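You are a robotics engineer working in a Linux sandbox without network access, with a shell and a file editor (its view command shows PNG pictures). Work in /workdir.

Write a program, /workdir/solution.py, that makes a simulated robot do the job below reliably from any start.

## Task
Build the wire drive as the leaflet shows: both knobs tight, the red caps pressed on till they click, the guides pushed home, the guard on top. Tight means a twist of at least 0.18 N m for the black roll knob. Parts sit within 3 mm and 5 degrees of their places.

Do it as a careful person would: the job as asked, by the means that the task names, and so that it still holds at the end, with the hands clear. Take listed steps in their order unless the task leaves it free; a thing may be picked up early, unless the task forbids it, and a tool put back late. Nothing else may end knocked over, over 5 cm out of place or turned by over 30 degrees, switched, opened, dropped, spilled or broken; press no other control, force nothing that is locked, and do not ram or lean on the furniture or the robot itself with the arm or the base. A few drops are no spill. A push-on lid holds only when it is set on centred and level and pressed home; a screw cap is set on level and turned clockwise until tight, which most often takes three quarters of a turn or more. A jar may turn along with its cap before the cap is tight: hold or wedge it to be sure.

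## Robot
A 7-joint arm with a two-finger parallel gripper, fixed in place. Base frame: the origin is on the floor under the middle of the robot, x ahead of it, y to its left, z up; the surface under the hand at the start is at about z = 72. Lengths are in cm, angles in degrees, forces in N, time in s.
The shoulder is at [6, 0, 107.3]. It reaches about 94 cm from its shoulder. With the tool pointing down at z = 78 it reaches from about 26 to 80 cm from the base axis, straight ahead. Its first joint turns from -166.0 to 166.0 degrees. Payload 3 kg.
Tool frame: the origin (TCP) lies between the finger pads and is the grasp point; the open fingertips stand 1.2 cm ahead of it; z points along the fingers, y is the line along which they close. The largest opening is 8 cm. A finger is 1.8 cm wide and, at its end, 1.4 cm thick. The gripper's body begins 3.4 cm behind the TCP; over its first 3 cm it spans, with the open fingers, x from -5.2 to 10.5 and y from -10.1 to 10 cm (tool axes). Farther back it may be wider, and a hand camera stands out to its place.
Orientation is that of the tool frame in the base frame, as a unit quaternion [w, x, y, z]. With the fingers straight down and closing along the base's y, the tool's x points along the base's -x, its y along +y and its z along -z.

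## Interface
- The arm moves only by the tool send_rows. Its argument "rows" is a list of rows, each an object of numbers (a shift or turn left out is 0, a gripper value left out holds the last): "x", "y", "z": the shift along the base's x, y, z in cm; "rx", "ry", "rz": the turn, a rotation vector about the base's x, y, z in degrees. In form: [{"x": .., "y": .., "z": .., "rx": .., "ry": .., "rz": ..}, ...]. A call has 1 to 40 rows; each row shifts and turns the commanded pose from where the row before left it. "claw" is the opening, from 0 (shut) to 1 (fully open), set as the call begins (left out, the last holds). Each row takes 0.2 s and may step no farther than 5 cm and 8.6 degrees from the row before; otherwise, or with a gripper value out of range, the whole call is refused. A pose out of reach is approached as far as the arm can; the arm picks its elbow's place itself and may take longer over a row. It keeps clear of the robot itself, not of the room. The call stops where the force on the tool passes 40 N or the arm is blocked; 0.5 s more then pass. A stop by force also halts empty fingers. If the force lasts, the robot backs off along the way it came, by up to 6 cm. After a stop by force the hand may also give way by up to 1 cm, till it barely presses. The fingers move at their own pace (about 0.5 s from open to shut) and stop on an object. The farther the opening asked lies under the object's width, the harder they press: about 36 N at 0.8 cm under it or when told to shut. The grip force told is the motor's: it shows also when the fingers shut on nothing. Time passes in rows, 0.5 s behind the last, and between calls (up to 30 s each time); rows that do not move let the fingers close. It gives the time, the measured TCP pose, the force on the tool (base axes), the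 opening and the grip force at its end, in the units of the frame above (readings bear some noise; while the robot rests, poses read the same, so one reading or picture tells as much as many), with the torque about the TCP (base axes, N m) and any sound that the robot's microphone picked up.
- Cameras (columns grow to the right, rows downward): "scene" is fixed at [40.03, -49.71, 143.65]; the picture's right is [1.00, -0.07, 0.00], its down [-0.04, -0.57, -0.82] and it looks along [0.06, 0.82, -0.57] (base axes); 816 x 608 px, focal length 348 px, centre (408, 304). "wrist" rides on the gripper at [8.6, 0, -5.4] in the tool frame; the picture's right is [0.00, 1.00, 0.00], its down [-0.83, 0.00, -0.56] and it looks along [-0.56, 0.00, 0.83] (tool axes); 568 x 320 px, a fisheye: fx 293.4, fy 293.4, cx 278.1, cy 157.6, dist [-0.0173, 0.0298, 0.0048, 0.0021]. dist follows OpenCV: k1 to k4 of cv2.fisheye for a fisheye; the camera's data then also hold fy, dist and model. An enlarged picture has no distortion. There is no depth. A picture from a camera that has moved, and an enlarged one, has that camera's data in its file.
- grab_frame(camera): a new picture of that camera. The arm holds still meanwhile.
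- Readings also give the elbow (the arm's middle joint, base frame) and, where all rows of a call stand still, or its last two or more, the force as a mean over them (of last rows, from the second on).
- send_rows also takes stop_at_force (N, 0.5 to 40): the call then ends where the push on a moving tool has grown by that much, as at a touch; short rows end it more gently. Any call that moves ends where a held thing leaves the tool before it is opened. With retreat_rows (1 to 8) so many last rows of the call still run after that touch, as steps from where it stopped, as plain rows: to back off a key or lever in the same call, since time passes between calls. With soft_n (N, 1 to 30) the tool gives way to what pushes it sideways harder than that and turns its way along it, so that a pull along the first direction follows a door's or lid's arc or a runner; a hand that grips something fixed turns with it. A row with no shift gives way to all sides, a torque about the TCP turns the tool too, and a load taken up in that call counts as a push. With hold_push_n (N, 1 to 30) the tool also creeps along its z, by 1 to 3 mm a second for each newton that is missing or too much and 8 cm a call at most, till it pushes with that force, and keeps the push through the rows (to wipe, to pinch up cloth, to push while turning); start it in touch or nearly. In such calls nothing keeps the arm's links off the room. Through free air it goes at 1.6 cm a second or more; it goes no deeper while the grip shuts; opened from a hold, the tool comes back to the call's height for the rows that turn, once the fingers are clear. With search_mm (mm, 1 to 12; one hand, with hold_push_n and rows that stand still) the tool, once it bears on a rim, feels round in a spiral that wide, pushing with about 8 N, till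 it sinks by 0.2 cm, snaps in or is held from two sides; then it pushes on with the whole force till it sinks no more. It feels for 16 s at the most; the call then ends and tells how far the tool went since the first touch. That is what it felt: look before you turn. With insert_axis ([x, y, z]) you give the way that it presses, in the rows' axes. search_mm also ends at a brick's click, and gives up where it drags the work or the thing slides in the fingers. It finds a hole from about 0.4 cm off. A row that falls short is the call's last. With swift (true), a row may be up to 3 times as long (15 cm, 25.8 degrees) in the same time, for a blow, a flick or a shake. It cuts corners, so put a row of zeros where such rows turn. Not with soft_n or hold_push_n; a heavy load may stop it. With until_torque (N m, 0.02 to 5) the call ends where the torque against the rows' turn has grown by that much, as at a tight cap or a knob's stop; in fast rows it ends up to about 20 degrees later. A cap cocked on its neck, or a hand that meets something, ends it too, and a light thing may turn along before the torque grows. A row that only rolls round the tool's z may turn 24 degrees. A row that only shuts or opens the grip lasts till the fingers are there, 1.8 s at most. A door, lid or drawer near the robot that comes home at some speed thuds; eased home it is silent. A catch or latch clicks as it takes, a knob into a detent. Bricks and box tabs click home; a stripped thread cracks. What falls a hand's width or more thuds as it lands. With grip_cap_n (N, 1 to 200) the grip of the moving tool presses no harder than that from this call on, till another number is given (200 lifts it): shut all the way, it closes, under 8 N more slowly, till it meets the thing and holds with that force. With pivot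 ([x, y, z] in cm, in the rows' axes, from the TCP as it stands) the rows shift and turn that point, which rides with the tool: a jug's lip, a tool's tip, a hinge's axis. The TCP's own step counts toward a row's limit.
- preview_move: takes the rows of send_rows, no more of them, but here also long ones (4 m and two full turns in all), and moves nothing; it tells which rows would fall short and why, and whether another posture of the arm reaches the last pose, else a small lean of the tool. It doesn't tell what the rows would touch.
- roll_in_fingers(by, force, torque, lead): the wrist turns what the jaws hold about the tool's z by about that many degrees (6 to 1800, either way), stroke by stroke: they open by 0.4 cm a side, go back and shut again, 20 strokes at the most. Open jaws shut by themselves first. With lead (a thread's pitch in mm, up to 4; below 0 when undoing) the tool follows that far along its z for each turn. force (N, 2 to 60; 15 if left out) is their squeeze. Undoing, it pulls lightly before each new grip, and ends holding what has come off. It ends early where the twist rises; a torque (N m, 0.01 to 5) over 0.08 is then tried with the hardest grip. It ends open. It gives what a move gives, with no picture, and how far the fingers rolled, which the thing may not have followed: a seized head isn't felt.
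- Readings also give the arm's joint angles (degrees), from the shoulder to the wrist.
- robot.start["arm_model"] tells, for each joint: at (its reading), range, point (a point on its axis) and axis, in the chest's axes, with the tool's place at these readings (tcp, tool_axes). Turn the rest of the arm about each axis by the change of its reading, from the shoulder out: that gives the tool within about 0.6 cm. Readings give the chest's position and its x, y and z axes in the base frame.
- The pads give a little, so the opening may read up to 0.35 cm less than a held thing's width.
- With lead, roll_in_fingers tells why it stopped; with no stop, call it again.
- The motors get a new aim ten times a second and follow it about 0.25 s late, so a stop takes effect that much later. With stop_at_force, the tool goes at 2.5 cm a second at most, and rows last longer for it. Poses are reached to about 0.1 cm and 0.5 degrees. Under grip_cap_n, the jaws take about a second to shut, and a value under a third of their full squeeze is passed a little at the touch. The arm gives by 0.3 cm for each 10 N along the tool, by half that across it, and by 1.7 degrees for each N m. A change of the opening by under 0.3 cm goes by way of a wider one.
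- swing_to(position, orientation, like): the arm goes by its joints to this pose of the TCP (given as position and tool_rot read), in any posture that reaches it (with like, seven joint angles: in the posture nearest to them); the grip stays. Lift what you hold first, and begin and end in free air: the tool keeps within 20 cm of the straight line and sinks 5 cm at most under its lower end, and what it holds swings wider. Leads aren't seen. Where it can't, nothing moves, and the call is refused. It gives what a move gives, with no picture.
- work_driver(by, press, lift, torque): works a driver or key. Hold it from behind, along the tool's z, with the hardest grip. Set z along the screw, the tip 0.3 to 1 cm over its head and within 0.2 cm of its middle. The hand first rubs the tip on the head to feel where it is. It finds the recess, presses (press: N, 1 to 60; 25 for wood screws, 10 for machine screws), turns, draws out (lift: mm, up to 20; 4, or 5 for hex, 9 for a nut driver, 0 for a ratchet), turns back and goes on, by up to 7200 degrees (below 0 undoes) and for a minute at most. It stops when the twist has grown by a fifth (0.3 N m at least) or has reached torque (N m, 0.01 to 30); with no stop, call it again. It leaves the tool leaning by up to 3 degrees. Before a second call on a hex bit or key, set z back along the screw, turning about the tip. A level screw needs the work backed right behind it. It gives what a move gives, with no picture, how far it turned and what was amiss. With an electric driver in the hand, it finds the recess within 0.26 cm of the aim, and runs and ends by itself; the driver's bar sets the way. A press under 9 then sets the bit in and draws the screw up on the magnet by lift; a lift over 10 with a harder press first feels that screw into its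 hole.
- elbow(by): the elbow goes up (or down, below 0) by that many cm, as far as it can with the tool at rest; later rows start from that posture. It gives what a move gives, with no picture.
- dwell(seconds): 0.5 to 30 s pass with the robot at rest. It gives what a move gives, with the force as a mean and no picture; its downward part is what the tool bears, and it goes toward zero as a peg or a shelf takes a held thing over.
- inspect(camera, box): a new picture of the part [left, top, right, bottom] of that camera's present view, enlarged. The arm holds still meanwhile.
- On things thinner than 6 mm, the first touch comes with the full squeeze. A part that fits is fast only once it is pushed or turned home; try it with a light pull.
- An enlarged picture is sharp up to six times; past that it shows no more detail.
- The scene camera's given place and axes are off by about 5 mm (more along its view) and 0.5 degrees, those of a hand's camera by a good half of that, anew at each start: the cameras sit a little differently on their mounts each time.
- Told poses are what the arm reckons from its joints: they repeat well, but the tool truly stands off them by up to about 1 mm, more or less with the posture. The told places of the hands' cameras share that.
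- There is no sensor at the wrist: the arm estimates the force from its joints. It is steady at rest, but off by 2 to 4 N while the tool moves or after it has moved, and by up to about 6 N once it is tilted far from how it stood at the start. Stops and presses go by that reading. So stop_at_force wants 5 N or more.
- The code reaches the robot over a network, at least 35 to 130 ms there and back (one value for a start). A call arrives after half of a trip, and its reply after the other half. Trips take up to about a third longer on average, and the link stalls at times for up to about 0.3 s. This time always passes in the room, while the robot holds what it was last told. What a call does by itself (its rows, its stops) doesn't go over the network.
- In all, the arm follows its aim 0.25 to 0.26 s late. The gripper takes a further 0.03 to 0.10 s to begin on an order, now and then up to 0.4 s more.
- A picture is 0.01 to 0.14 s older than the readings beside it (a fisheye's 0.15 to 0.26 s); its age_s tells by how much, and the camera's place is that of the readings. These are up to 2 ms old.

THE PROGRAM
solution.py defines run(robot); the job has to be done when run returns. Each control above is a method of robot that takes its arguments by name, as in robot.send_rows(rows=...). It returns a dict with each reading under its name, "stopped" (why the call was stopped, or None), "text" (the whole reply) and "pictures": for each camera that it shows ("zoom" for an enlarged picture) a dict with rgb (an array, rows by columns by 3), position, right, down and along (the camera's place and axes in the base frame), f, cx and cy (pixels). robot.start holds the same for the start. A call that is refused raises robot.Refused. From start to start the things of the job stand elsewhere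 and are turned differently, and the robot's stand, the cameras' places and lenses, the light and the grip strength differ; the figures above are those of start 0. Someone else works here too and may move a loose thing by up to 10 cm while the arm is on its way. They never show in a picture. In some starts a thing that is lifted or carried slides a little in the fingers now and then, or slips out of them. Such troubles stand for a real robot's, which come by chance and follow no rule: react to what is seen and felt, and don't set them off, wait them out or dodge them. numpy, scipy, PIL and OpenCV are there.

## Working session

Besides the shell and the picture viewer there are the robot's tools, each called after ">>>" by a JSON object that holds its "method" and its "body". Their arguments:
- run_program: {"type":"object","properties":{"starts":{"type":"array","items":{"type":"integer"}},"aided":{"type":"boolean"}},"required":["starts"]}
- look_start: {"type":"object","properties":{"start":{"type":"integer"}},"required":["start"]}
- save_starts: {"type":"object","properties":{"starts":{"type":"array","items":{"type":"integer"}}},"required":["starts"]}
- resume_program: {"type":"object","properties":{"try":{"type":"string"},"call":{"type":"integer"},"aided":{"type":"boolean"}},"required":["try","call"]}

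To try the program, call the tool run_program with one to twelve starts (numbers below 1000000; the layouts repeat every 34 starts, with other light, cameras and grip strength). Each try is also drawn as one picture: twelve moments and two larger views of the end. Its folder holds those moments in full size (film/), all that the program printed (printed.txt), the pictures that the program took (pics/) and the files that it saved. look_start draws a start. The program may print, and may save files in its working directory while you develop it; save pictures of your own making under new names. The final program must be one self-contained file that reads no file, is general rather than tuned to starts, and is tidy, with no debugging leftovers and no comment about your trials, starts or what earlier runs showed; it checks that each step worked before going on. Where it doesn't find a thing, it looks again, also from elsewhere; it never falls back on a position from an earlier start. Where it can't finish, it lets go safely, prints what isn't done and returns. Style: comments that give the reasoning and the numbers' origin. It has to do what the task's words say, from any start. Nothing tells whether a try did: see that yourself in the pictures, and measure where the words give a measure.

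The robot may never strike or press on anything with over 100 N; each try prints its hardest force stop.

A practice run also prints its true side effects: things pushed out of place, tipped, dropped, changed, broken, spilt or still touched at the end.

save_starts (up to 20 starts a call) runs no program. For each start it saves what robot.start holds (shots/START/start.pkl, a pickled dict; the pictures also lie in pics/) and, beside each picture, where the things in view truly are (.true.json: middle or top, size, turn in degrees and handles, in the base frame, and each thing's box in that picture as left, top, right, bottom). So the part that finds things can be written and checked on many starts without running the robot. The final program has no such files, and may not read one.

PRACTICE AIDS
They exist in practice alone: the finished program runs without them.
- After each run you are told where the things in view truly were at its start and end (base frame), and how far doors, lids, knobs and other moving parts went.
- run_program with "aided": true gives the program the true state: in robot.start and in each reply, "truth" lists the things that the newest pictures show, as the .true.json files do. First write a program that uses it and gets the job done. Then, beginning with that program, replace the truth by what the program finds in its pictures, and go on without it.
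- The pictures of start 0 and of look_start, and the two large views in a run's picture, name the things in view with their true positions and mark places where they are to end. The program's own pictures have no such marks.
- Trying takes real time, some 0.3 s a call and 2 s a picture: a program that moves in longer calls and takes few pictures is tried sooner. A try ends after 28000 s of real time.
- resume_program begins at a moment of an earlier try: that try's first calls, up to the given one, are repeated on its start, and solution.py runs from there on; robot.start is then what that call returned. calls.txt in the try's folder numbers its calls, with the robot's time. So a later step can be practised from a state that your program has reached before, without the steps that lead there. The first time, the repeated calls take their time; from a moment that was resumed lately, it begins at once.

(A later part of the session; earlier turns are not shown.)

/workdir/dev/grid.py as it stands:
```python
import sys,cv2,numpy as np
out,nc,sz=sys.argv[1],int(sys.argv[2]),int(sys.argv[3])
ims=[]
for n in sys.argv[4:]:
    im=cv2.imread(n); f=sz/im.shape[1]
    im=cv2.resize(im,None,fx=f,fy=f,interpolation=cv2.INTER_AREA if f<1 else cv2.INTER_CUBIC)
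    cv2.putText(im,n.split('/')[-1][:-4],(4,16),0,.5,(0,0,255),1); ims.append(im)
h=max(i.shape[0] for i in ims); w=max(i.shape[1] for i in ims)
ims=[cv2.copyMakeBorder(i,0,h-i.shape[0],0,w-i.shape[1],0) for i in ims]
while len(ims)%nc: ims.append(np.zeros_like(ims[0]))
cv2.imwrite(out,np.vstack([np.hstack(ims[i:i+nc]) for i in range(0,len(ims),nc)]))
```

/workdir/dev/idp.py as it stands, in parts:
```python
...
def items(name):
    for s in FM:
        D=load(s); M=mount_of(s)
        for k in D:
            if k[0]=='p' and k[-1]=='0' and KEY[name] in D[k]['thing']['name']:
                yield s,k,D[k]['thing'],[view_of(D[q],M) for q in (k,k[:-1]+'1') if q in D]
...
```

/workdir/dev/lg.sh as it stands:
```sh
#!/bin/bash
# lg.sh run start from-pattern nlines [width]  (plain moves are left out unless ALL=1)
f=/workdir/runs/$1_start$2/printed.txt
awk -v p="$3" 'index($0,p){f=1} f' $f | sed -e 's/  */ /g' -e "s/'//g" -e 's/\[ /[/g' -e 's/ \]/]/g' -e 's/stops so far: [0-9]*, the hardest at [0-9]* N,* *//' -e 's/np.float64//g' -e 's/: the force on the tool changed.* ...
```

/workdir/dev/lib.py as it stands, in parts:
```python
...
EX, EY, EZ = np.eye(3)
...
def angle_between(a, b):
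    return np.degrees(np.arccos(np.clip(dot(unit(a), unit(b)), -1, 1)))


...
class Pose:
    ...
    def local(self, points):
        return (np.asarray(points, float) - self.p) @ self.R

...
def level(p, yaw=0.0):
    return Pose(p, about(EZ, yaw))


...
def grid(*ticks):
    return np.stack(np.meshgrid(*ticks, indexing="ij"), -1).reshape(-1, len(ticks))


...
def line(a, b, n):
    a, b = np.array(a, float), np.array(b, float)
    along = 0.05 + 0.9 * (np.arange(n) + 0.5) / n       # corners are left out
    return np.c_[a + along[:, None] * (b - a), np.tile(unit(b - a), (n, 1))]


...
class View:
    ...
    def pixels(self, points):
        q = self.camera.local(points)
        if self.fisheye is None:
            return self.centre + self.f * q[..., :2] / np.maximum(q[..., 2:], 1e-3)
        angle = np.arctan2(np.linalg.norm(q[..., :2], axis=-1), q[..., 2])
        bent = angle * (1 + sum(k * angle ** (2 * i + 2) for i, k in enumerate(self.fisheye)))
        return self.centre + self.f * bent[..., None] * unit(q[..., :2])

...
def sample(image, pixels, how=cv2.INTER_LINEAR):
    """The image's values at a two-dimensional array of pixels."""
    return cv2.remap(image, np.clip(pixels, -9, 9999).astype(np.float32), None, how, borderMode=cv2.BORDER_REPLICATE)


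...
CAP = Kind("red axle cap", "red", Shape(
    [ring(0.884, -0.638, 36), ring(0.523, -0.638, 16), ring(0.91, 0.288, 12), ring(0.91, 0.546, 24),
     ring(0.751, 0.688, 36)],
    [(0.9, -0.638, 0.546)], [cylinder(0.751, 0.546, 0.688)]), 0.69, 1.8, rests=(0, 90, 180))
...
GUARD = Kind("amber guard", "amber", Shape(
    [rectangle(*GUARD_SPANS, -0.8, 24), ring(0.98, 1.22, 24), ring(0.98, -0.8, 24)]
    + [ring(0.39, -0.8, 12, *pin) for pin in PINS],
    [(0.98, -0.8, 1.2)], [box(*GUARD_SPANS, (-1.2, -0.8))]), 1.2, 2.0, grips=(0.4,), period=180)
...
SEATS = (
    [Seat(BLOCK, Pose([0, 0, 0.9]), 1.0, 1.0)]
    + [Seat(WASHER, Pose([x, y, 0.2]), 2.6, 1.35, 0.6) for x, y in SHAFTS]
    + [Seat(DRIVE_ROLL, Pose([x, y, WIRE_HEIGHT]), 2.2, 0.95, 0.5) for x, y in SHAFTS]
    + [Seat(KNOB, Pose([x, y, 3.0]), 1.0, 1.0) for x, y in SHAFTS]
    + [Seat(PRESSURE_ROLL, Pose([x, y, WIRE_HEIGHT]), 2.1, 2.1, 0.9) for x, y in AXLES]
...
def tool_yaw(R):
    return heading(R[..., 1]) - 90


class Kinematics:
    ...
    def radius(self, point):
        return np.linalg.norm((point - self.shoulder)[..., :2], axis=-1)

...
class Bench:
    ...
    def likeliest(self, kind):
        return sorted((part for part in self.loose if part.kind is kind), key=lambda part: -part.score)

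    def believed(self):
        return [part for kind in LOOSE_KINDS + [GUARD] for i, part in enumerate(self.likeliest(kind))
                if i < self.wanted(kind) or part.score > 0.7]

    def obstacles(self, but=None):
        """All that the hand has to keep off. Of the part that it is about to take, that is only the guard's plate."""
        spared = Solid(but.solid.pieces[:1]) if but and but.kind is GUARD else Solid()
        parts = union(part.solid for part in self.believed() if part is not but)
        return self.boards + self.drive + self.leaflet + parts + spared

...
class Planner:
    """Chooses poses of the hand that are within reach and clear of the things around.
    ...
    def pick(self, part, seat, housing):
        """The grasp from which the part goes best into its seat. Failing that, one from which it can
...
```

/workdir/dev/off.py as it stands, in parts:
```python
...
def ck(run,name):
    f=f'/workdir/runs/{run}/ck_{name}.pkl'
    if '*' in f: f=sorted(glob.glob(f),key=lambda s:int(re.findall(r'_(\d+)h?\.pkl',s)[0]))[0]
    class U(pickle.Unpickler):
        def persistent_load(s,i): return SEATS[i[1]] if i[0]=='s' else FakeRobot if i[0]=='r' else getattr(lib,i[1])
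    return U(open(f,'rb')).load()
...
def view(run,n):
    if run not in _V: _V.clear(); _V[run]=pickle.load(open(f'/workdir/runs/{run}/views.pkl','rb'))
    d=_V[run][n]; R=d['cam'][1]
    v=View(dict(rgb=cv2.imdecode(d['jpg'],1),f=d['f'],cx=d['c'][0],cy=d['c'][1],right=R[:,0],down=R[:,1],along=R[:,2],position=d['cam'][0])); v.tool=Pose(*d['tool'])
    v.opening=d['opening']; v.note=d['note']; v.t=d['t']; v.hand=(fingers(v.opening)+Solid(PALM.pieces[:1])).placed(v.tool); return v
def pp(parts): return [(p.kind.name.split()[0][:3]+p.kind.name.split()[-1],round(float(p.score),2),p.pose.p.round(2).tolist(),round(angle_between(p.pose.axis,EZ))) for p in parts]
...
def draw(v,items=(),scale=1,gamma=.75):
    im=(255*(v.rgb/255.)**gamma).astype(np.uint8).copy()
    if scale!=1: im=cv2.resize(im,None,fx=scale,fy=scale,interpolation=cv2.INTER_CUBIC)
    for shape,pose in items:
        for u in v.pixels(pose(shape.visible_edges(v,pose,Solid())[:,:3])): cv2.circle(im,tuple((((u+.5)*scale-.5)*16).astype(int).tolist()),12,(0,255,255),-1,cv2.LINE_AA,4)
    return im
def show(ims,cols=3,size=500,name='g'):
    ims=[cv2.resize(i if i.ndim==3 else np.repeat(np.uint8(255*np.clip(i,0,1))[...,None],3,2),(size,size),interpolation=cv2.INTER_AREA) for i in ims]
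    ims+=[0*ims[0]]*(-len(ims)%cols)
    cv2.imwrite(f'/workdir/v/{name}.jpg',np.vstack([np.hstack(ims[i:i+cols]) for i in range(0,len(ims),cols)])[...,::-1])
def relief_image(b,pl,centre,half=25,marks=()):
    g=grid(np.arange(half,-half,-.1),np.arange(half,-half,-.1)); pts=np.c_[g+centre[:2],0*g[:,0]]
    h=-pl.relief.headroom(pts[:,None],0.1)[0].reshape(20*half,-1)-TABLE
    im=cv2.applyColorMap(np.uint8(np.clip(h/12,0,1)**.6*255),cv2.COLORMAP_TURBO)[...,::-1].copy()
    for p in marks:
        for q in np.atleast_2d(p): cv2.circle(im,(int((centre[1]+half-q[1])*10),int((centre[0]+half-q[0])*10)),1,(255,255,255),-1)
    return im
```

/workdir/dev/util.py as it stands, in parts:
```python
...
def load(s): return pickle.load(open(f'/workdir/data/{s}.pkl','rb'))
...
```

View /workdir/v/g.jpg

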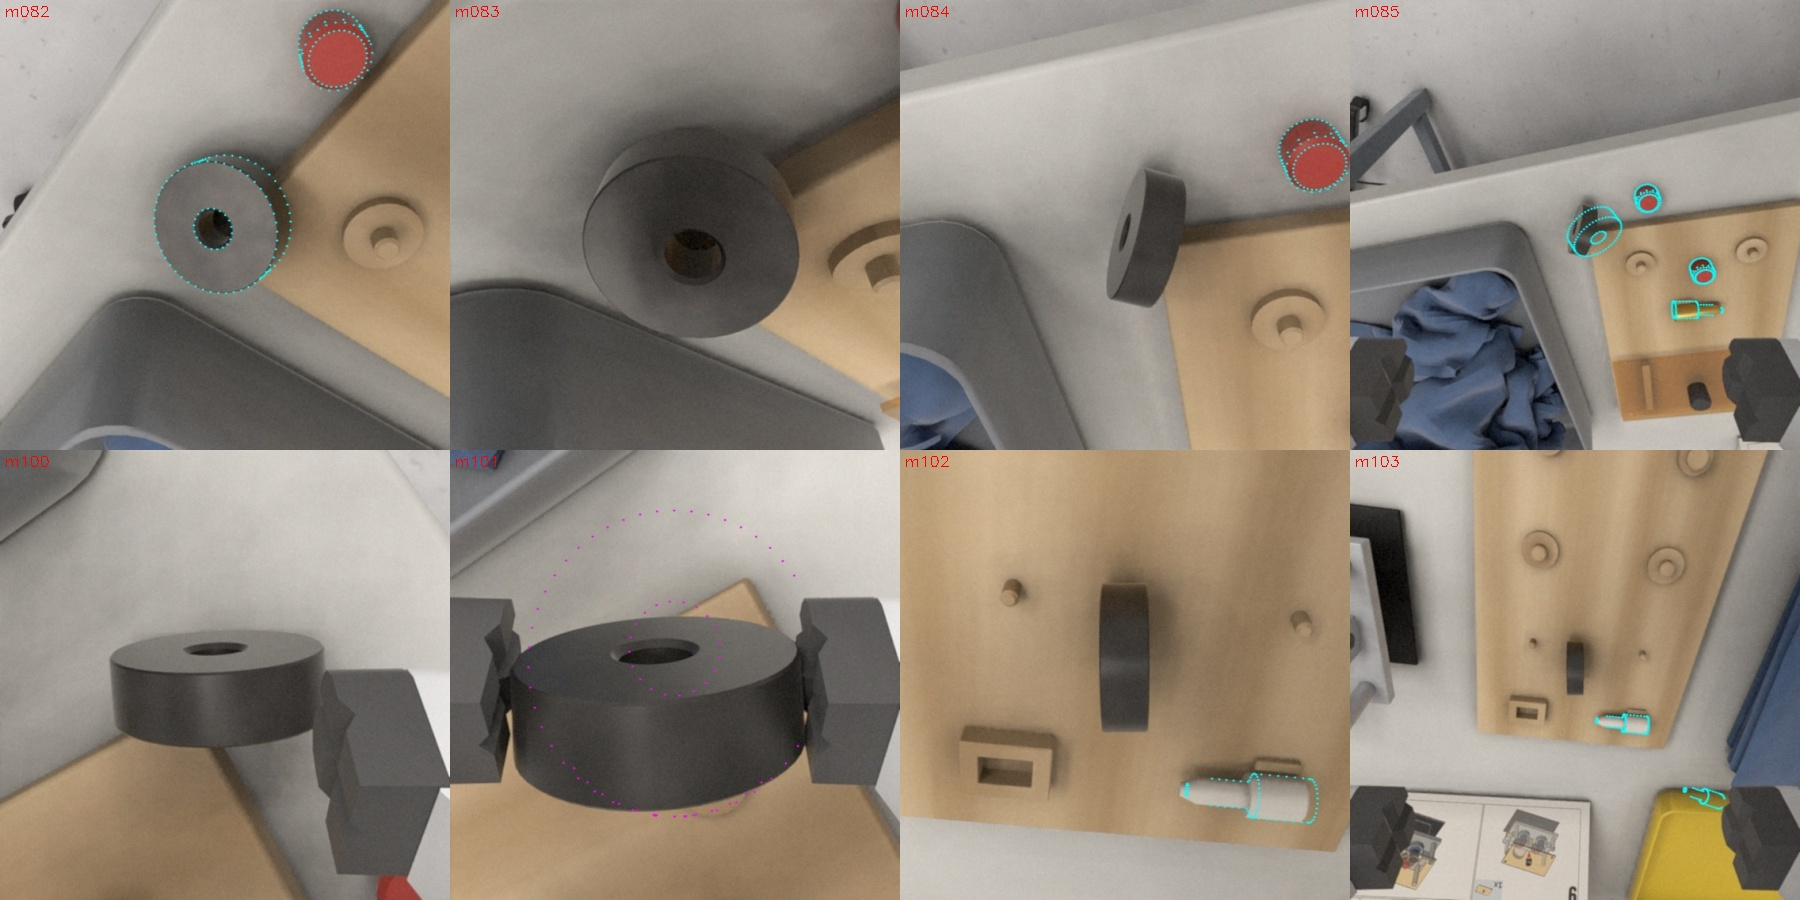

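```bash
cd /workdir; grep -h -o '"name": "[^"]*"' shots/*/pics/*.true.json | sort | uniq -c | sort -rn | tail -12; python3 - <<'E'
import json,glob
n=0
for f in sorted(glob.glob('/workdir/shots/*/pics/*.true.json')):
    T=json.load(open(f)); T=T if isinstance(T,list) else T.get('things',T)
    for t in T:
        if 'tray' in t['name'] or 'shirt' in t['name']:
            n+=1
            if n<8: print(f.split('/')[3],{k:v for k,v in t.items() if k not in('box',)})
E
dev/lg.sh 026 203 "=== 10" 14 200; echo; dev/lg.sh 026 178 "=== 9" 60 150 | grep -E "===|plan|SETBACK|stopped|put down"
```

```text
    136 "name": "brass thrust washer"
    136 "name": "blue drive roll"
    136 "name": "black roll knob"
    136 "name": "black pressure roll"
     68 "name": "wire drive housing"
     68 "name": "white inlet guide"
     68 "name": "brass outlet guide"
     68 "name": "brass guide block"
     68 "name": "amber guard"
     34 "name": "roll board"
     22 "name": "guard board"
      4 "name": "folded blue t-shirt"
0 {'name': 'folded blue t-shirt', 'centre': [18.3, 63.2, 74.9], 'size': [28.6, 37.2, 2.0], 'yaw': -44.0, 'tilt': 0, 'foot_top_z': [74.0, 75.9]}
0 {'name': 'folded blue t-shirt', 'centre': [18.3, 63.2, 74.9], 'size': [28.6, 37.2, 2.0], 'yaw': -44.0, 'tilt': 0, 'foot_top_z': [74.0, 75.9]}
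11 {'name': 'folded blue t-shirt', 'centre': [-26.8, 52.7, 74.9], 'size': [28.6, 37.2, 2.0], 'yaw': 1.0, 'tilt': 0, 'foot_top_z': [74.0, 75.9]}
11 {'name': 'folded blue t-shirt', 'centre': [-26.8, 52.7, 74.9], 'size': [28.6, 37.2, 2.0], 'yaw': 1.0, 'tilt': 0, 'foot_top_z': [74.0, 75.9]}
[671.4] === 10 red axle cap 
[674.0] found #81 1.8s [(redcap, 0.78, [73.27, 16.12, 72.64], 0)]
[690.1] shape GUARD a=0.79 [64.825 13.693 74.972] [2. 0. -44.1] 2.8 s
[690.1] found #82 3.1s [(whiguide, 0.86, [34.29, 51.79, 73.94], 90), (whiguide, 0.63, [35.01, 22.53, 78.95], 90), (whiguide, 0.49, [62.94, 42.31, 72.75], 90), (whiguide, 0.47, [36.17, 26.26, 78.95], 9
[690.1] found #83 3.4s [(whiguide, 0.89, [34.36, 51.95, 73.95], 90), (whiguide, 0.6, [43.07, 29.35, 78.95], 90), (braguide, 0.59, [38.33, 64.91, 72.75], 90), (whiguide, 0.52, [39.77, 30.64, 78.94], 90
[690.1] found #84 7.3s [(whiguide, 0.5, [50.28, 21.02, 78.95], 90), (whiguide, 0.5, [43.58, 28.74, 78.95], 90), (whiguide, 0.49, [49.3, 27.75, 77.56], 90), (whiguide, 0.47, [47.99, 10.1, 72.75], 90), 
[690.1] found #85 4.9s [(braguide, 0.71, [56.95, 5.95, 73.95], 90), (whiguide, 0.55, [40.06, 18.26, 78.95], 90), (whiguide, 0.52, [43.16, 15.71, 78.95], 90), (whiguide, 0.48, [52.4, 14.56, 72.75], 90)
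[690.1] found #86 4.3s [(redcap, 0.81, [72.97, 15.89, 72.64], 0), (braguide, 0.77, [56.93, 5.81, 73.95], 90), (whiguide, 0.56, [63.2, 41.93, 72.75], 90), (whiguide, 0.44, [47.48, 13.56, 78.95], 90), (
[690.1] found #87 8.2s [(redcap, 0.77, [72.8, 15.79, 73.84], 0), (braguide, 0.73, [57.32, 6.21, 73.94], 90), (whiguide, 0.55, [63.81, 8.55, 74.75], 90), (whiguide, 0.53, [52.26, 19.25, 78.95], 90), (w
[690.1] survey 36 s white [227. 188. 165.] [(redcap, 0.81, [73.0, 15.9, 72.6]), (whiguide, 0.89, [34.4, 52.0, 73.9]), (whiguide, 0.55, [63.8, 8.5, 74.7]), (braguide, 0.77, [56.9, 5.8, 73.9]), (braguid
[690.1] SETBACK the hand cannot get at it
[690.1] === 10 red axle cap 
[724.0] found #88 0.7s [(redcap, 0.75, [73.21, 16.12, 72.63], 0)]
[739.4] shape GUARD a=0.85 [64.847 13.711 75.071] [1.4 -0.9 -44.2] 2.7 s

[622.1] === 9 red axle cap 
[624.9] plan 155.07 [55.575 34.903 73.845] yaw 80 lean 25 [0.063 0.119 1.013] askew 68 2.9s
[634.4] n=3 {stop_at_force: 8} -> [55.66 34.91 78.85] err [0.143 0.024 1.218] F [0.8 -0.7 2.6] op 3.42 | [stopped in row 3
[634.4] SETBACK the fingers met something
[634.4] === 9 red axle cap 
[639.9] plan 0.91 [46.683 32.924 73.465] yaw 80 lean 0 [0. 0. 0.83] askew 0 1.2s
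[673.6] n=16 {stop_at_force: 13} -> [21.88 53.79 82.44] err [0.044 0.028 0.846] F [1.4 0.2 0.2] op 0.0 | [heard: snap, stopped in row 14
[676.7] === 10 red axle cap 
[679.8] plan 155.85 [55.614 34.948 73.811] yaw -100 lean 35 [-0.172 -0.119 0.992] askew 60 2.2s
[690.7] n=3 {stop_at_force: 8} -> [55.63 34.91 78.76] err [0.129 0.115 1.145] F [1. -2.2 1.8] op 3.36 | [stopped in row 3
[690.7] SETBACK the fingers met something
[690.7] === 10 red axle cap 
[699.8] plan 155.12 [55.552 34.965 74.] yaw 80 lean 20 [0.059 0.119 1.156] askew 73 1.9s
[707.4] n=3 {stop_at_force: 8} -> [55.48 35. 78.92] err [-0.043 0.11 1.125] F [-0.8 -2.4 4.5] op 3.4 | [stopped in row 3
[707.4] SETBACK the fingers met something
[707.4] === 10 red axle cap 
[714.4] plan 44.96 [55.492 35.071 74.126] yaw -251 lean 32 [0.443 0.16 1.147] askew 60 1.9s
[724.7] n=3 {stop_at_force: 8} -> [55.44 35.03 78.97] err [-0.01 -0.064 1.053] F [1.1 -1. 2.] op 2.68 | [stopped in row 3
[724.7] SETBACK the fingers met something
[724.7] === 10 red axle cap 
[731.4] plan 44.43 [55.592 34.994 74.04] yaw -71 lean 51 [-0.679 -0.153 0.95] askew 40 3.0s
[742.4] n=3 {stop_at_force: 8} -> [55.66 34.98 78.92] err [0.162 0.05 1.071] F [1.9 -1.2 2.2] op 2.7 | [stopped in row 3
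[742.4] SETBACK the fingers met something
[742.4] === 10 red axle cap 
[750.9] plan 156.91 [55.279 35.353 74.104] yaw -190 lean 35 [-0.516 0. 1.117] askew 107 2.0s
[776.5] put down [1.5 54. 74.073]
[776.5] === 10 red axle cap 
[778.4] plan 37.81 [1.239 54.016 74.823] yaw -194 lean 45 [-0.318 -0. 0.698] askew 45 1.4s
[801.8] put down [1.5 57. 74.115]
[801.8] === 10 red axle cap 
[804.7] plan 0.99 [1.589 57.098 74.665] yaw -225 lean 0 [0. 0. 0.83] askew 0 0.6s
```

```bash
cd /workdir; dev/lg.sh 026 195 "calib" 16 150; echo; dev/lg.sh 026 197 "=== 10" 26 170; echo;  dev/lg.sh 026 198 "=== 11" 9 200; echo; dev/lg.sh 026 202 "=== 2" 60 170 | grep -v -E "found #.* [0-9]*\.[0-9]s .*whiguide|hold #|housing #" | head -32
```

```text
[0.0] calib 0.92 [8.176 -0.111 -5.214]
[0.0] === 0 brass guide block 
[13.5] shape ROLL_BOARD a=0.75 [-3.469 55.41 73.2] [0. -0. -0.2] 0.3 s
[13.5] shape GUARD_BOARD a=0.66 [41.466 55.359 73.199] [-0. 0. 0.1] 0.3 s
[13.5] shape LEAFLET a=0.22 [25. 64.83 71.974] [-0.2 -0.6 18.1] 0.4 s
[13.5] shape HOUSING a=0.78 [19.047 55.609 77.985] [-0.2 0. 0.1] 5.9 s
[13.5] SETBACK the boards, the leaflet and the housing were not all found
[13.5] === 0 brass guide block 
[36.1] shape ROLL_BOARD a=0.74 [-3.526 55.446 73.199] [0. -0. -0.2] 0.3 s
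[36.1] shape GUARD_BOARD a=0.66 [41.534 55.656 73.2] [0. -0. 0.3] 0.3 s
[36.1] shape LEAFLET a=0.17 [19.74 68.476 72.043] [0.1 0.3 20.9] 0.3 s
[36.1] shape HOUSING a=0.77 [19.099 55.644 78.026] [-0.1 -0.1 0.1] 5.8 s
[36.1] SETBACK the boards, the leaflet and the housing were not all found
[36.1] === 0 brass guide block 
[58.5] shape ROLL_BOARD a=0.70 [-3.573 55.714 73.198] [0. 0. 0.3] 0.3 s
[58.5] shape GUARD_BOARD a=0.66 [41.586 55.455 73.198] [-0. 0. -0.] 0.3 s

[712.7] === 10 red axle cap 
[715.6] found #81 0.5s [(redcap, 0.7, [45.78, 48.62, 72.9], 90)]
[715.6] plan 154.83 [45.926 48.622 74.017] yaw -180 lean 15 [-0.427 0.007 1.042] askew 105 1.6s
[724.3] SETBACK it is no longer there
[724.3] === 10 red axle cap 
[733.1] found #83 0.1s [(redcap, 0.73, [45.78, 48.54, 72.9], 90)]
[733.1] plan 156.32 [45.924 48.552 73.868] yaw -180 lean 15 [-0.388 0.009 0.897] askew 105 1.1s
[741.7] SETBACK it is no longer there
[741.7] === 10 red axle cap 
[750.9] found #85 0.1s [(redcap, 0.7, [45.79, 48.53, 72.9], 90)]
[750.9] plan 154.83 [45.934 48.532 74.019] yaw -180 lean 15 [-0.427 0.003 1.042] askew 105 1.3s
[760.2] SETBACK it is no longer there
[760.2] === 10 red axle cap 
[768.5] found #87 0.5s [(redcap, 0.7, [45.81, 48.57, 72.9], 90)]
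[768.5] plan 155.63 [45.955 48.578 74.016] yaw -180 lean 15 [-0.427 0.005 1.042] askew 105 1.6s
[776.9] SETBACK it is no longer there
[776.9] === 10 red axle cap 
[785.6] found #89 0.1s [(redcap, 0.69, [45.87, 48.56, 72.9], 90)]
[785.6] plan 69.5 [45.651 48.555 74.112] yaw -179 lean 35 [-0.517 -0.002 1.117] askew 125 0.9s
[801.0] hold #91 a=0.87 open 1.68 [-0.567 -0.003 1.043] axis [0.817 -0.002 0.577] spin 180.0
[801.0] grip 39.0
[811.3] put down [-8.5 49.5 74.079]
[811.3] === 10 red axle cap 
[815.0] found #92 0.3s [(redcap, 0.66, [-8.61, 49.58, 74.1], 90)]
[815.0] plan 38.48 [-8.441 49.676 75.032] yaw -150 lean 30 [0.3 -0. 0.899] askew 60 0.6s
[828.8] hold #94 a=0.69 open 1.72 [0.158 0.006 0.839] axis [0.877 -0.036 -0.478] spin 0.1

[727.3] === 11 white inlet guide 
[729.6] found #84 1.2s [(whiguide, 0.55, [36.74, 78.85, 72.75], 90), (whiguide, 0.46, [32.98, 78.14, 72.75], 90), (whiguide, 0.37, [26.88, 77.0, 72.74], 90)]
[732.4] found #85 1.7s [(whiguide, 0.63, [34.53, 78.65, 72.75], 90), (whiguide, 0.5, [38.31, 79.31, 72.74], 90), (whiguide, 0.44, [26.43, 77.03, 72.74], 90), (whiguide, 0.38, [21.56, 76.27, 72.75], 90
[735.7] found #86 1.3s [(whiguide, 0.53, [35.94, 78.65, 72.75], 90), (whiguide, 0.48, [30.73, 77.68, 72.74], 90)]
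[751.4] shape GUARD a=0.83 [41.312 59.385 75.061] [1.3 -0.4 4.] 2.9 s
[751.4] found #87 3.3s [(whiguide, 0.88, [-7.05, 60.33, 73.94], 90), (braguide, 0.52, [-13.4, 72.89, 72.75], 90), (whiguide, 0.51, [8.01, 73.67, 72.75], 90), (whiguide, 0.48, [15.02, 47.74, 78.95], 90
[751.4] found #88 3.9s [(whiguide, 0.87, [-7.18, 60.52, 73.94], 90), (whiguide, 0.59, [9.23, 55.03, 78.95], 90), (whiguide, 0.58, [8.9, 51.13, 78.95], 90), (whiguide, 0.5, [14.88, 48.55, 78.95], 90), 
[751.4] found #89 4.3s [(whiguide, 0.53, [17.76, 49.39, 78.95], 90), (whiguide, 0.52, [16.46, 50.32, 78.95], 90), (whiguide, 0.47, [21.17, 60.76, 78.95], 90), (whiguide, 0.46, [20.85, 76.09, 72.75], 9
[751.4] found #90 1.8s [(braguide, 0.72, [41.82, 48.41, 73.95], 90), (whiguide, 0.45, [23.05, 53.17, 77.34], 93), (whiguide, 0.38, [6.38, 73.61, 72.75], 90)]

[192.5] === 2 brass thrust washer 
[196.8] found #32 0.8s [(brawasher, 0.77, [36.56, 48.38, 74.19], 0)]
[196.8] plan 2.7 [36.557 48.378 75.321] yaw -260 lean 0 [-0. -0.001 1.13] askew 0 2.1s
[210.4] grip 32.8
[210.4] seating 1.56 yaw -180 drop 0.5
[213.1] n=8 {} -> [60.77 30.51 87.64] err [-0.014 -0.027 0.1] F [0.6 0.3 2.3] op 0.0 | [heard: thud, stopped in row 8: the held thing left the tool; the commanded pose is
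[213.1] SETBACK it slipped in the fingers
[213.1] === 2 brass thrust washer (held)
[216.5] found #35 2.2s []
[230.3] found #37 0.2s [(brawasher, 0.79, [47.5, 38.53, 72.2], 0), (brawasher, 0.36, [47.14, 37.87, 73.4], 0)]
[233.2] found #38 4.6s [(brawasher, 0.88, [47.51, 38.55, 72.2], 0), (bluroll, 0.82, [35.45, 33.43, 72.53], 0), (blaknob, 0.81, [54.61, 25.52, 73.37], 0), (redcap, 0.76, [
[240.6] found #39 0.5s [(brawasher, 0.79, [47.49, 38.5, 72.2], 0), (brawasher, 0.36, [47.13, 37.9, 73.4], 0)]
[243.9] found #40 2.7s [(brawasher, 0.88, [47.6, 38.44, 72.2], 0), (blaknob, 0.84, [54.73, 25.4, 73.37], 0), (bluroll, 0.83, [35.57, 33.3, 72.53], 0), (redcap, 0.77, [40.
[249.4] found #41 0.3s [(brawasher, 0.8, [47.49, 38.51, 72.2], 0), (brawasher, 0.36, [47.13, 37.86, 73.4], 0)]
[251.5] found #42 3.7s [(brawasher, 0.88, [47.47, 38.64, 72.2], 0), (bluroll, 0.88, [35.39, 33.53, 72.53], 0), (bluroll, 0.85, [48.55, 54.71, 73.73], 0), (blaknob, 0.84, 
[257.0] found #43 0.3s [(brawasher, 0.78, [47.48, 38.46, 72.2], 0)]
[271.0] shape GUARD a=0.82 [81.578 25.89 75.151] [-1.3 -0.7 130.] 2.8 s
[271.0] found #44 13.2s [(bluroll, 0.95, [48.74, 54.46, 73.73], 0), (brawasher, 0.95, [47.61, 38.48, 72.2], 0), (bluroll, 0.92, [35.5, 33.38, 72.53], 0), (blaknob, 0.8, [
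[271.0] found #47 12.1s [(blaknob, 0.9, [54.54, 25.54, 73.38], 0), (bluroll, 0.85, [48.55, 54.46, 73.73], 0), (bluroll, 0.83, [35.38, 33.43, 72.53], 0), (blaroll, 0.81, [
[271.0] found #48 9.3s [(blaroll, 0.85, [78.32, 13.57, 73.77], 0), (blaroll, 0.74, [56.98, 19.34, 72.57], 0), (redcap, 0.73, [69.64, -0.96, 72.64], 0), (braguide, 0.72, [
[271.0] survey 79 s white [163. 157. 157.] [(brawasher, 0.95, [47.6, 38.5, 72.2]), (brawasher, 0.53, [53.0, 71.3, 72.7]), (bluroll, 0.95, [48.7, 54.5, 73.7]), (bluroll, 0
[271.0] SETBACK the hand cannot get at it
[271.0] === 2 brass thrust washer 
[304.9] found #50 1.2s [(brawasher, 0.71, [47.44, 38.57, 72.19], 0)]
[323.2] shape GUARD a=0.75 [81.627 25.982 75.237] [-0. -0.8 130.3] 2.6 s
[323.2] found #51 13.9s [(brawasher, 0.94, [47.45, 38.46, 72.2], 0), (bluroll, 0.93, [48.58, 54.4, 73.73], 0), (blaknob, 0.8, [43.38, 64.48, 73.22], 90), (redcap, 0.76, [
[323.2] found #54 13.9s [(bluroll, 0.91, [35.3, 33.29, 72.53], 0), (blaroll, 0.89, [56.86, 19.59, 72.57], 0), (brawasher, 0.84, [47.41, 38.32, 72.2], 0), (blaknob, 0.75, 
[323.2] found #55 14.4s [(blaknob, 0.8, [54.43, 25.3, 73.37], 0), (blaroll, 0.78, [78.27, 13.65, 73.77], 0), (redcap, 0.78, [69.58, -0.94, 72.64], 0), (blaroll, 0.76, [56
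[323.2] survey 89 s white [163. 157. 157.] [(brawasher, 0.94, [47.5, 38.5, 72.2]), (bluroll, 0.93, [48.7, 54.4, 73.7]), (bluroll, 0.68, [35.3, 33.3, 72.5]), (blaknob, 0.8
[323.2] SETBACK the hand cannot get at it
[323.2] === 2 brass thrust washer 
[356.7] found #57 0.2s [(brawasher, 0.77, [47.51, 38.55, 72.2], 0), (brawasher, 0.47, [47.03, 37.97, 73.4], 0)]
```

```bash
cd /workdir; python3 dev/grid.py v/g.jpg 4 450 runs/026_start203/m081.jpg runs/026_start203/m087.jpg runs/026_start197/m081.jpg runs/026_start197/m082.jpg runs/026_start202/m037.jpg runs/026_start195/m002.jpg runs/026_start195/m003.jpg runs/026_start195/m006.jpg; dev/lg.sh 026 202 "[ 356.7]" 5 170
```

```text
[356.7] found #57 0.2s [(brawasher, 0.77, [47.51, 38.55, 72.2], 0), (brawasher, 0.47, [47.03, 37.97, 73.4], 0)]
[356.7] plan 3.95 [47.012 37.993 74.38] yaw -230 lean 5 [-0.052 -0. 0.978] askew 5 1.2s
[371.9] hold #59 a=0.75 open 2.64 [-0.035 0.015 1.166] axis [0.073 0.001 -0.997] spin -50.1
[371.9] grip 33.0
[371.9] seating 1.35 yaw 178 drop 0.4
```

View /workdir/v/g.jpg

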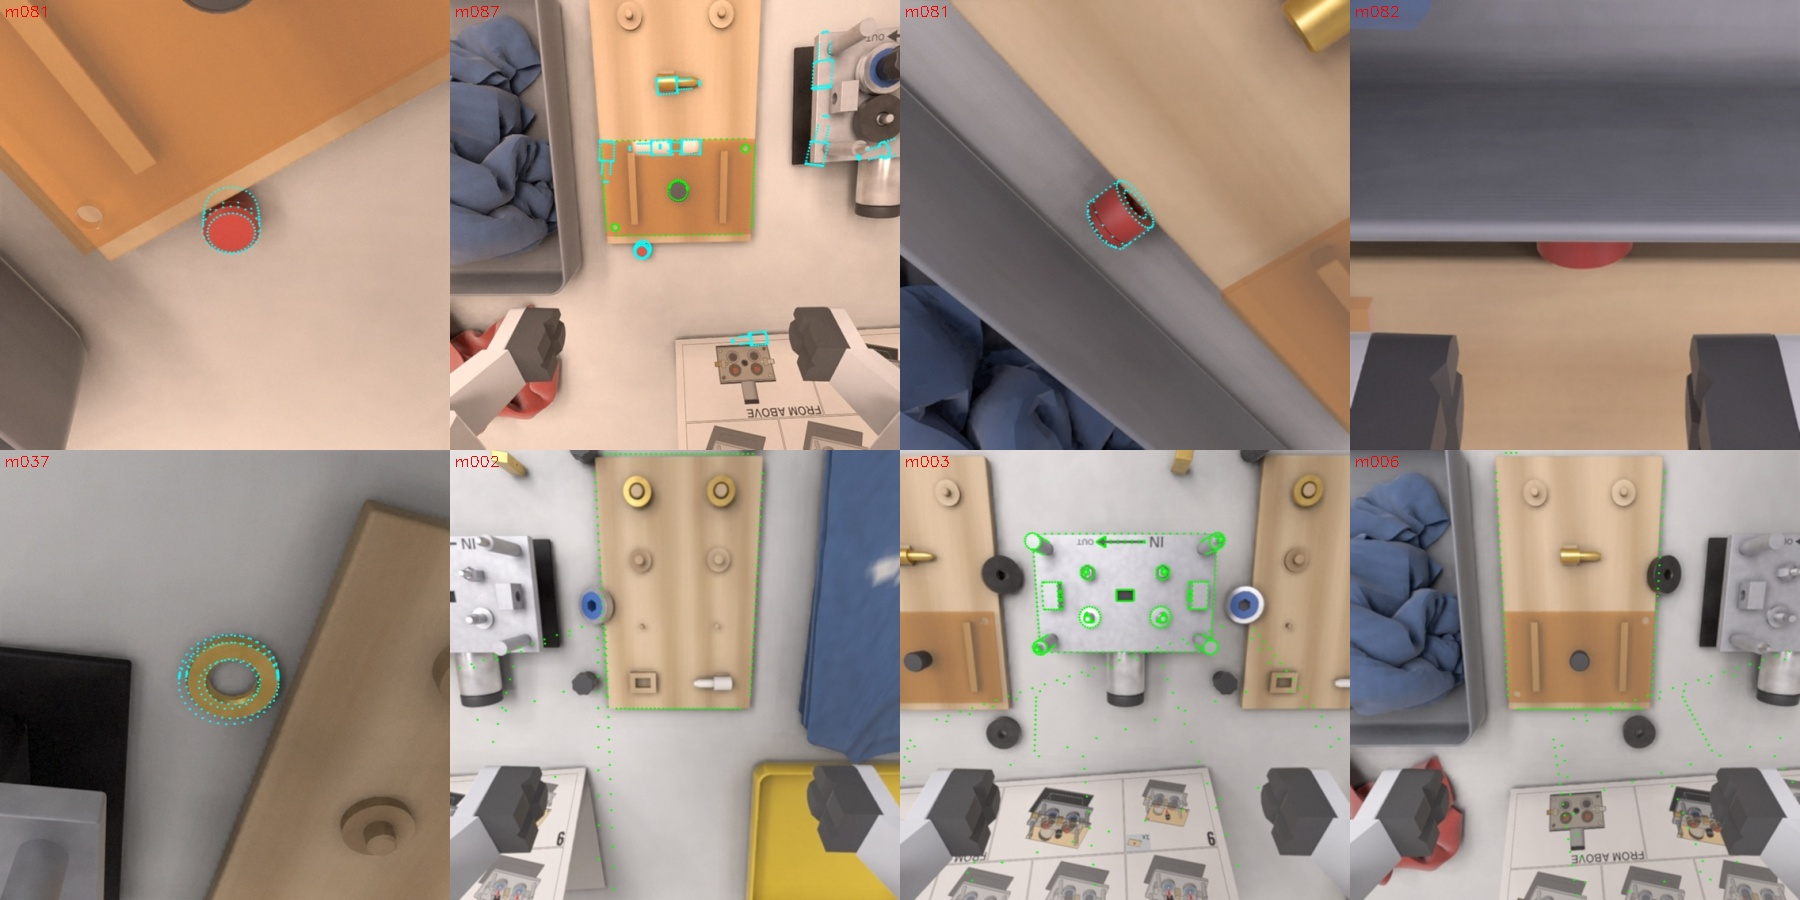

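```bash
cd /workdir; export OMP_NUM_THREADS=1 OPENBLAS_NUM_THREADS=1
cat > /tmp/c.py <<'E'
from off import *
run='026_start203'; B=level([78.5,-6.4,72],-45); ims=[]
b=ck(run,'survey1'); print(b.bench.table.local(B.p),b.bench.table.yaw)
for z in (0,6):
    for n in (5,6):
        v=view(run,n); S=20
        g=grid(np.arange(-22,-2,1/S),np.arange(-20,20,1/S),[z]); px=v.pixels(B(g)).reshape(20*S,-1,2)
        im=(255*(sample(v.rgb,px,cv2.INTER_CUBIC)/255.)**.75).astype(np.uint8).copy()
        for k in range(-22,-2): cv2.line(im,(0,(k+22)*S),(10,(k+22)*S),(255,0,0)); cv2.putText(im,str(k),(12,(k+22)*S+4),0,.35,(255,0,0))
        for k in range(-20,20): cv2.line(im,((k+20)*S,390),((k+20)*S,400),(255,0,0)); k%2 or cv2.putText(im,str(k),((k+20)*S-8,386),0,.35,(255,0,0))
        ims.append(im)
cv2.imwrite('v/g.jpg',np.vstack([np.hstack(ims[:2]),np.hstack(ims[2:])])[...,::-1])
E
PYTHONPATH=$PYTHONPATH:/workdir/dev python3 /tmp/c.py
```

```text
[46.598  0.778  0.   ] -45.00000000000002
```

View /workdir/v/g.jpg

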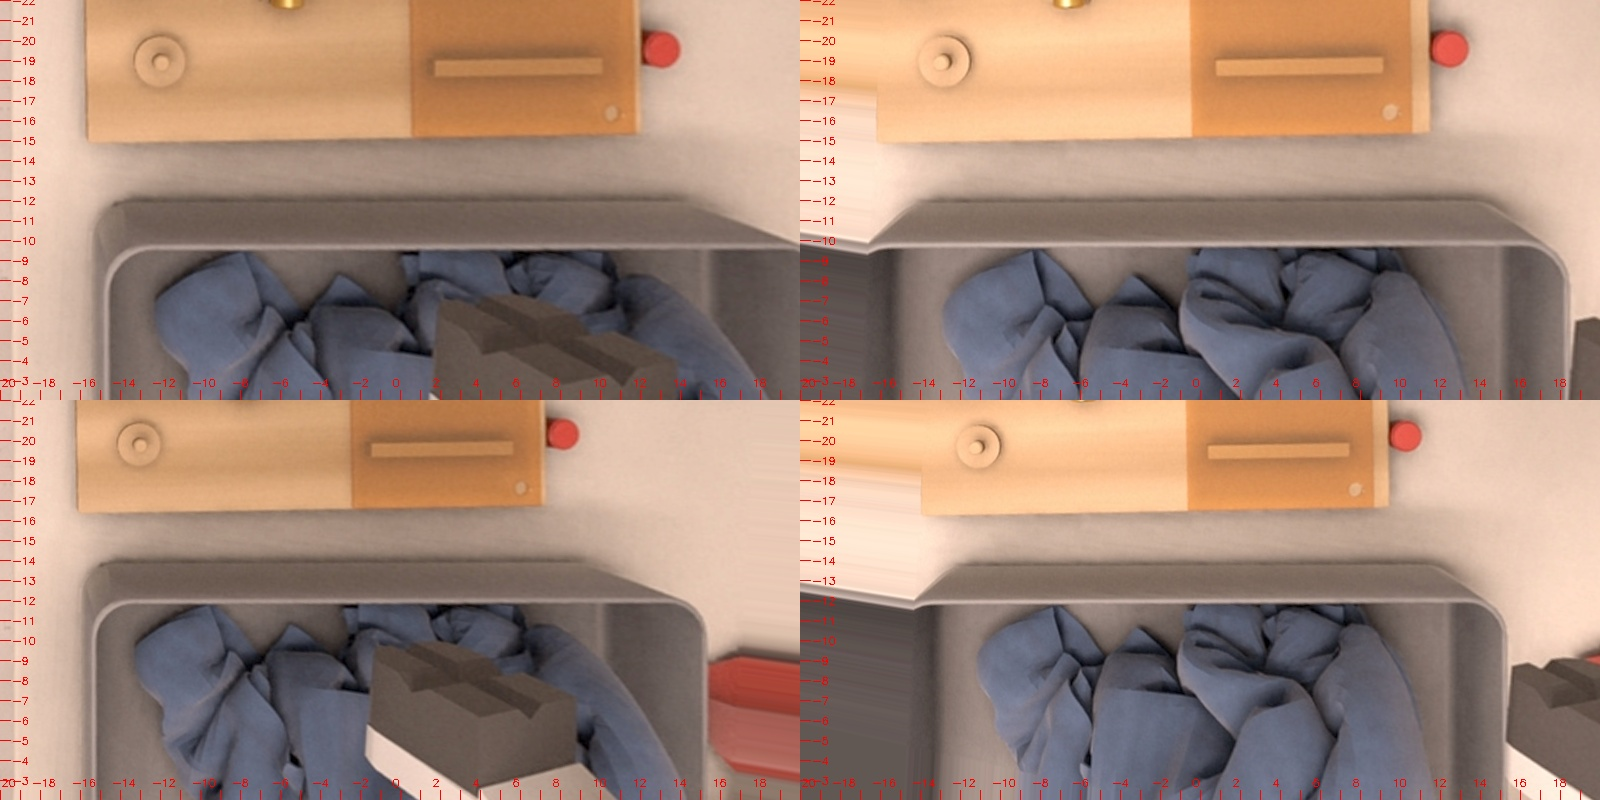

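```bash
cd /workdir; export OMP_NUM_THREADS=1 OPENBLAS_NUM_THREADS=1; cat > /tmp/c.py <<'E'
from off import *
run='026_start203'; b=ck(run,'survey2'); bench=b.bench
part=bench.likeliest(CAP)[0]; print(part.pose.p, b.arm.joints.radius(part.pose.p), pp(bench.believed()))
for name,obs,c in (('all',bench.obstacles(part),bench.clutter),('noclutter',bench.obstacles(part),bench.clutter[:0]),('noleaf',bench.boards+bench.drive+bench.likeliest(GUARD)[0].solid,bench.clutter),('noguard',bench.boards+bench.drive+bench.leaflet,bench.clutter)):
    g=Planner(b.arm,obs,c).pick(part,SEATS[10],bench.housing); print(name,g.cost,g and (round(tool_yaw(g.tool.R)),round(angle_between(g.tool.axis,-EZ)),g.hold.pose.p))
sc=cv2.imread('/workdir/shots/33/pics/000_scene.png')[...,::-1] if glob.glob('/workdir/shots/33/pics/000_scene.png') else cv2.imread(glob.glob('/workdir/shots/33/pics/*scene*.png')[0])[...,::-1]
pl=Planner(b.arm,bench.obstacles(part),bench.clutter)
show([relief_image(b,pl,part.pose.p,25,[part.pose.p]),np.ascontiguousarray(sc[150:450,400:700]),draw(view('026_start195',6))],3,600)
E
PYTHONPATH=$PYTHONPATH:/workdir/dev python3 /tmp/c.py
```

```text
[72.972 15.885 72.638] 68.82233170860232 [('redcap', 0.81, [72.97, 15.89, 72.64], 0), ('whiguide', 0.89, [34.36, 51.95, 73.95], 90), ('braguide', 0.77, [56.93, 5.81, 73.95], 90), ('ambguard', 0.79, [64.82, 13.69, 74.97], 2)]
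all inf Plan(cost=inf, tool=None, hold=None)
noclutter inf Plan(cost=inf, tool=None, hold=None)
noleaf inf Plan(cost=inf, tool=None, hold=None)
noguard inf Plan(cost=inf, tool=None, hold=None)
```

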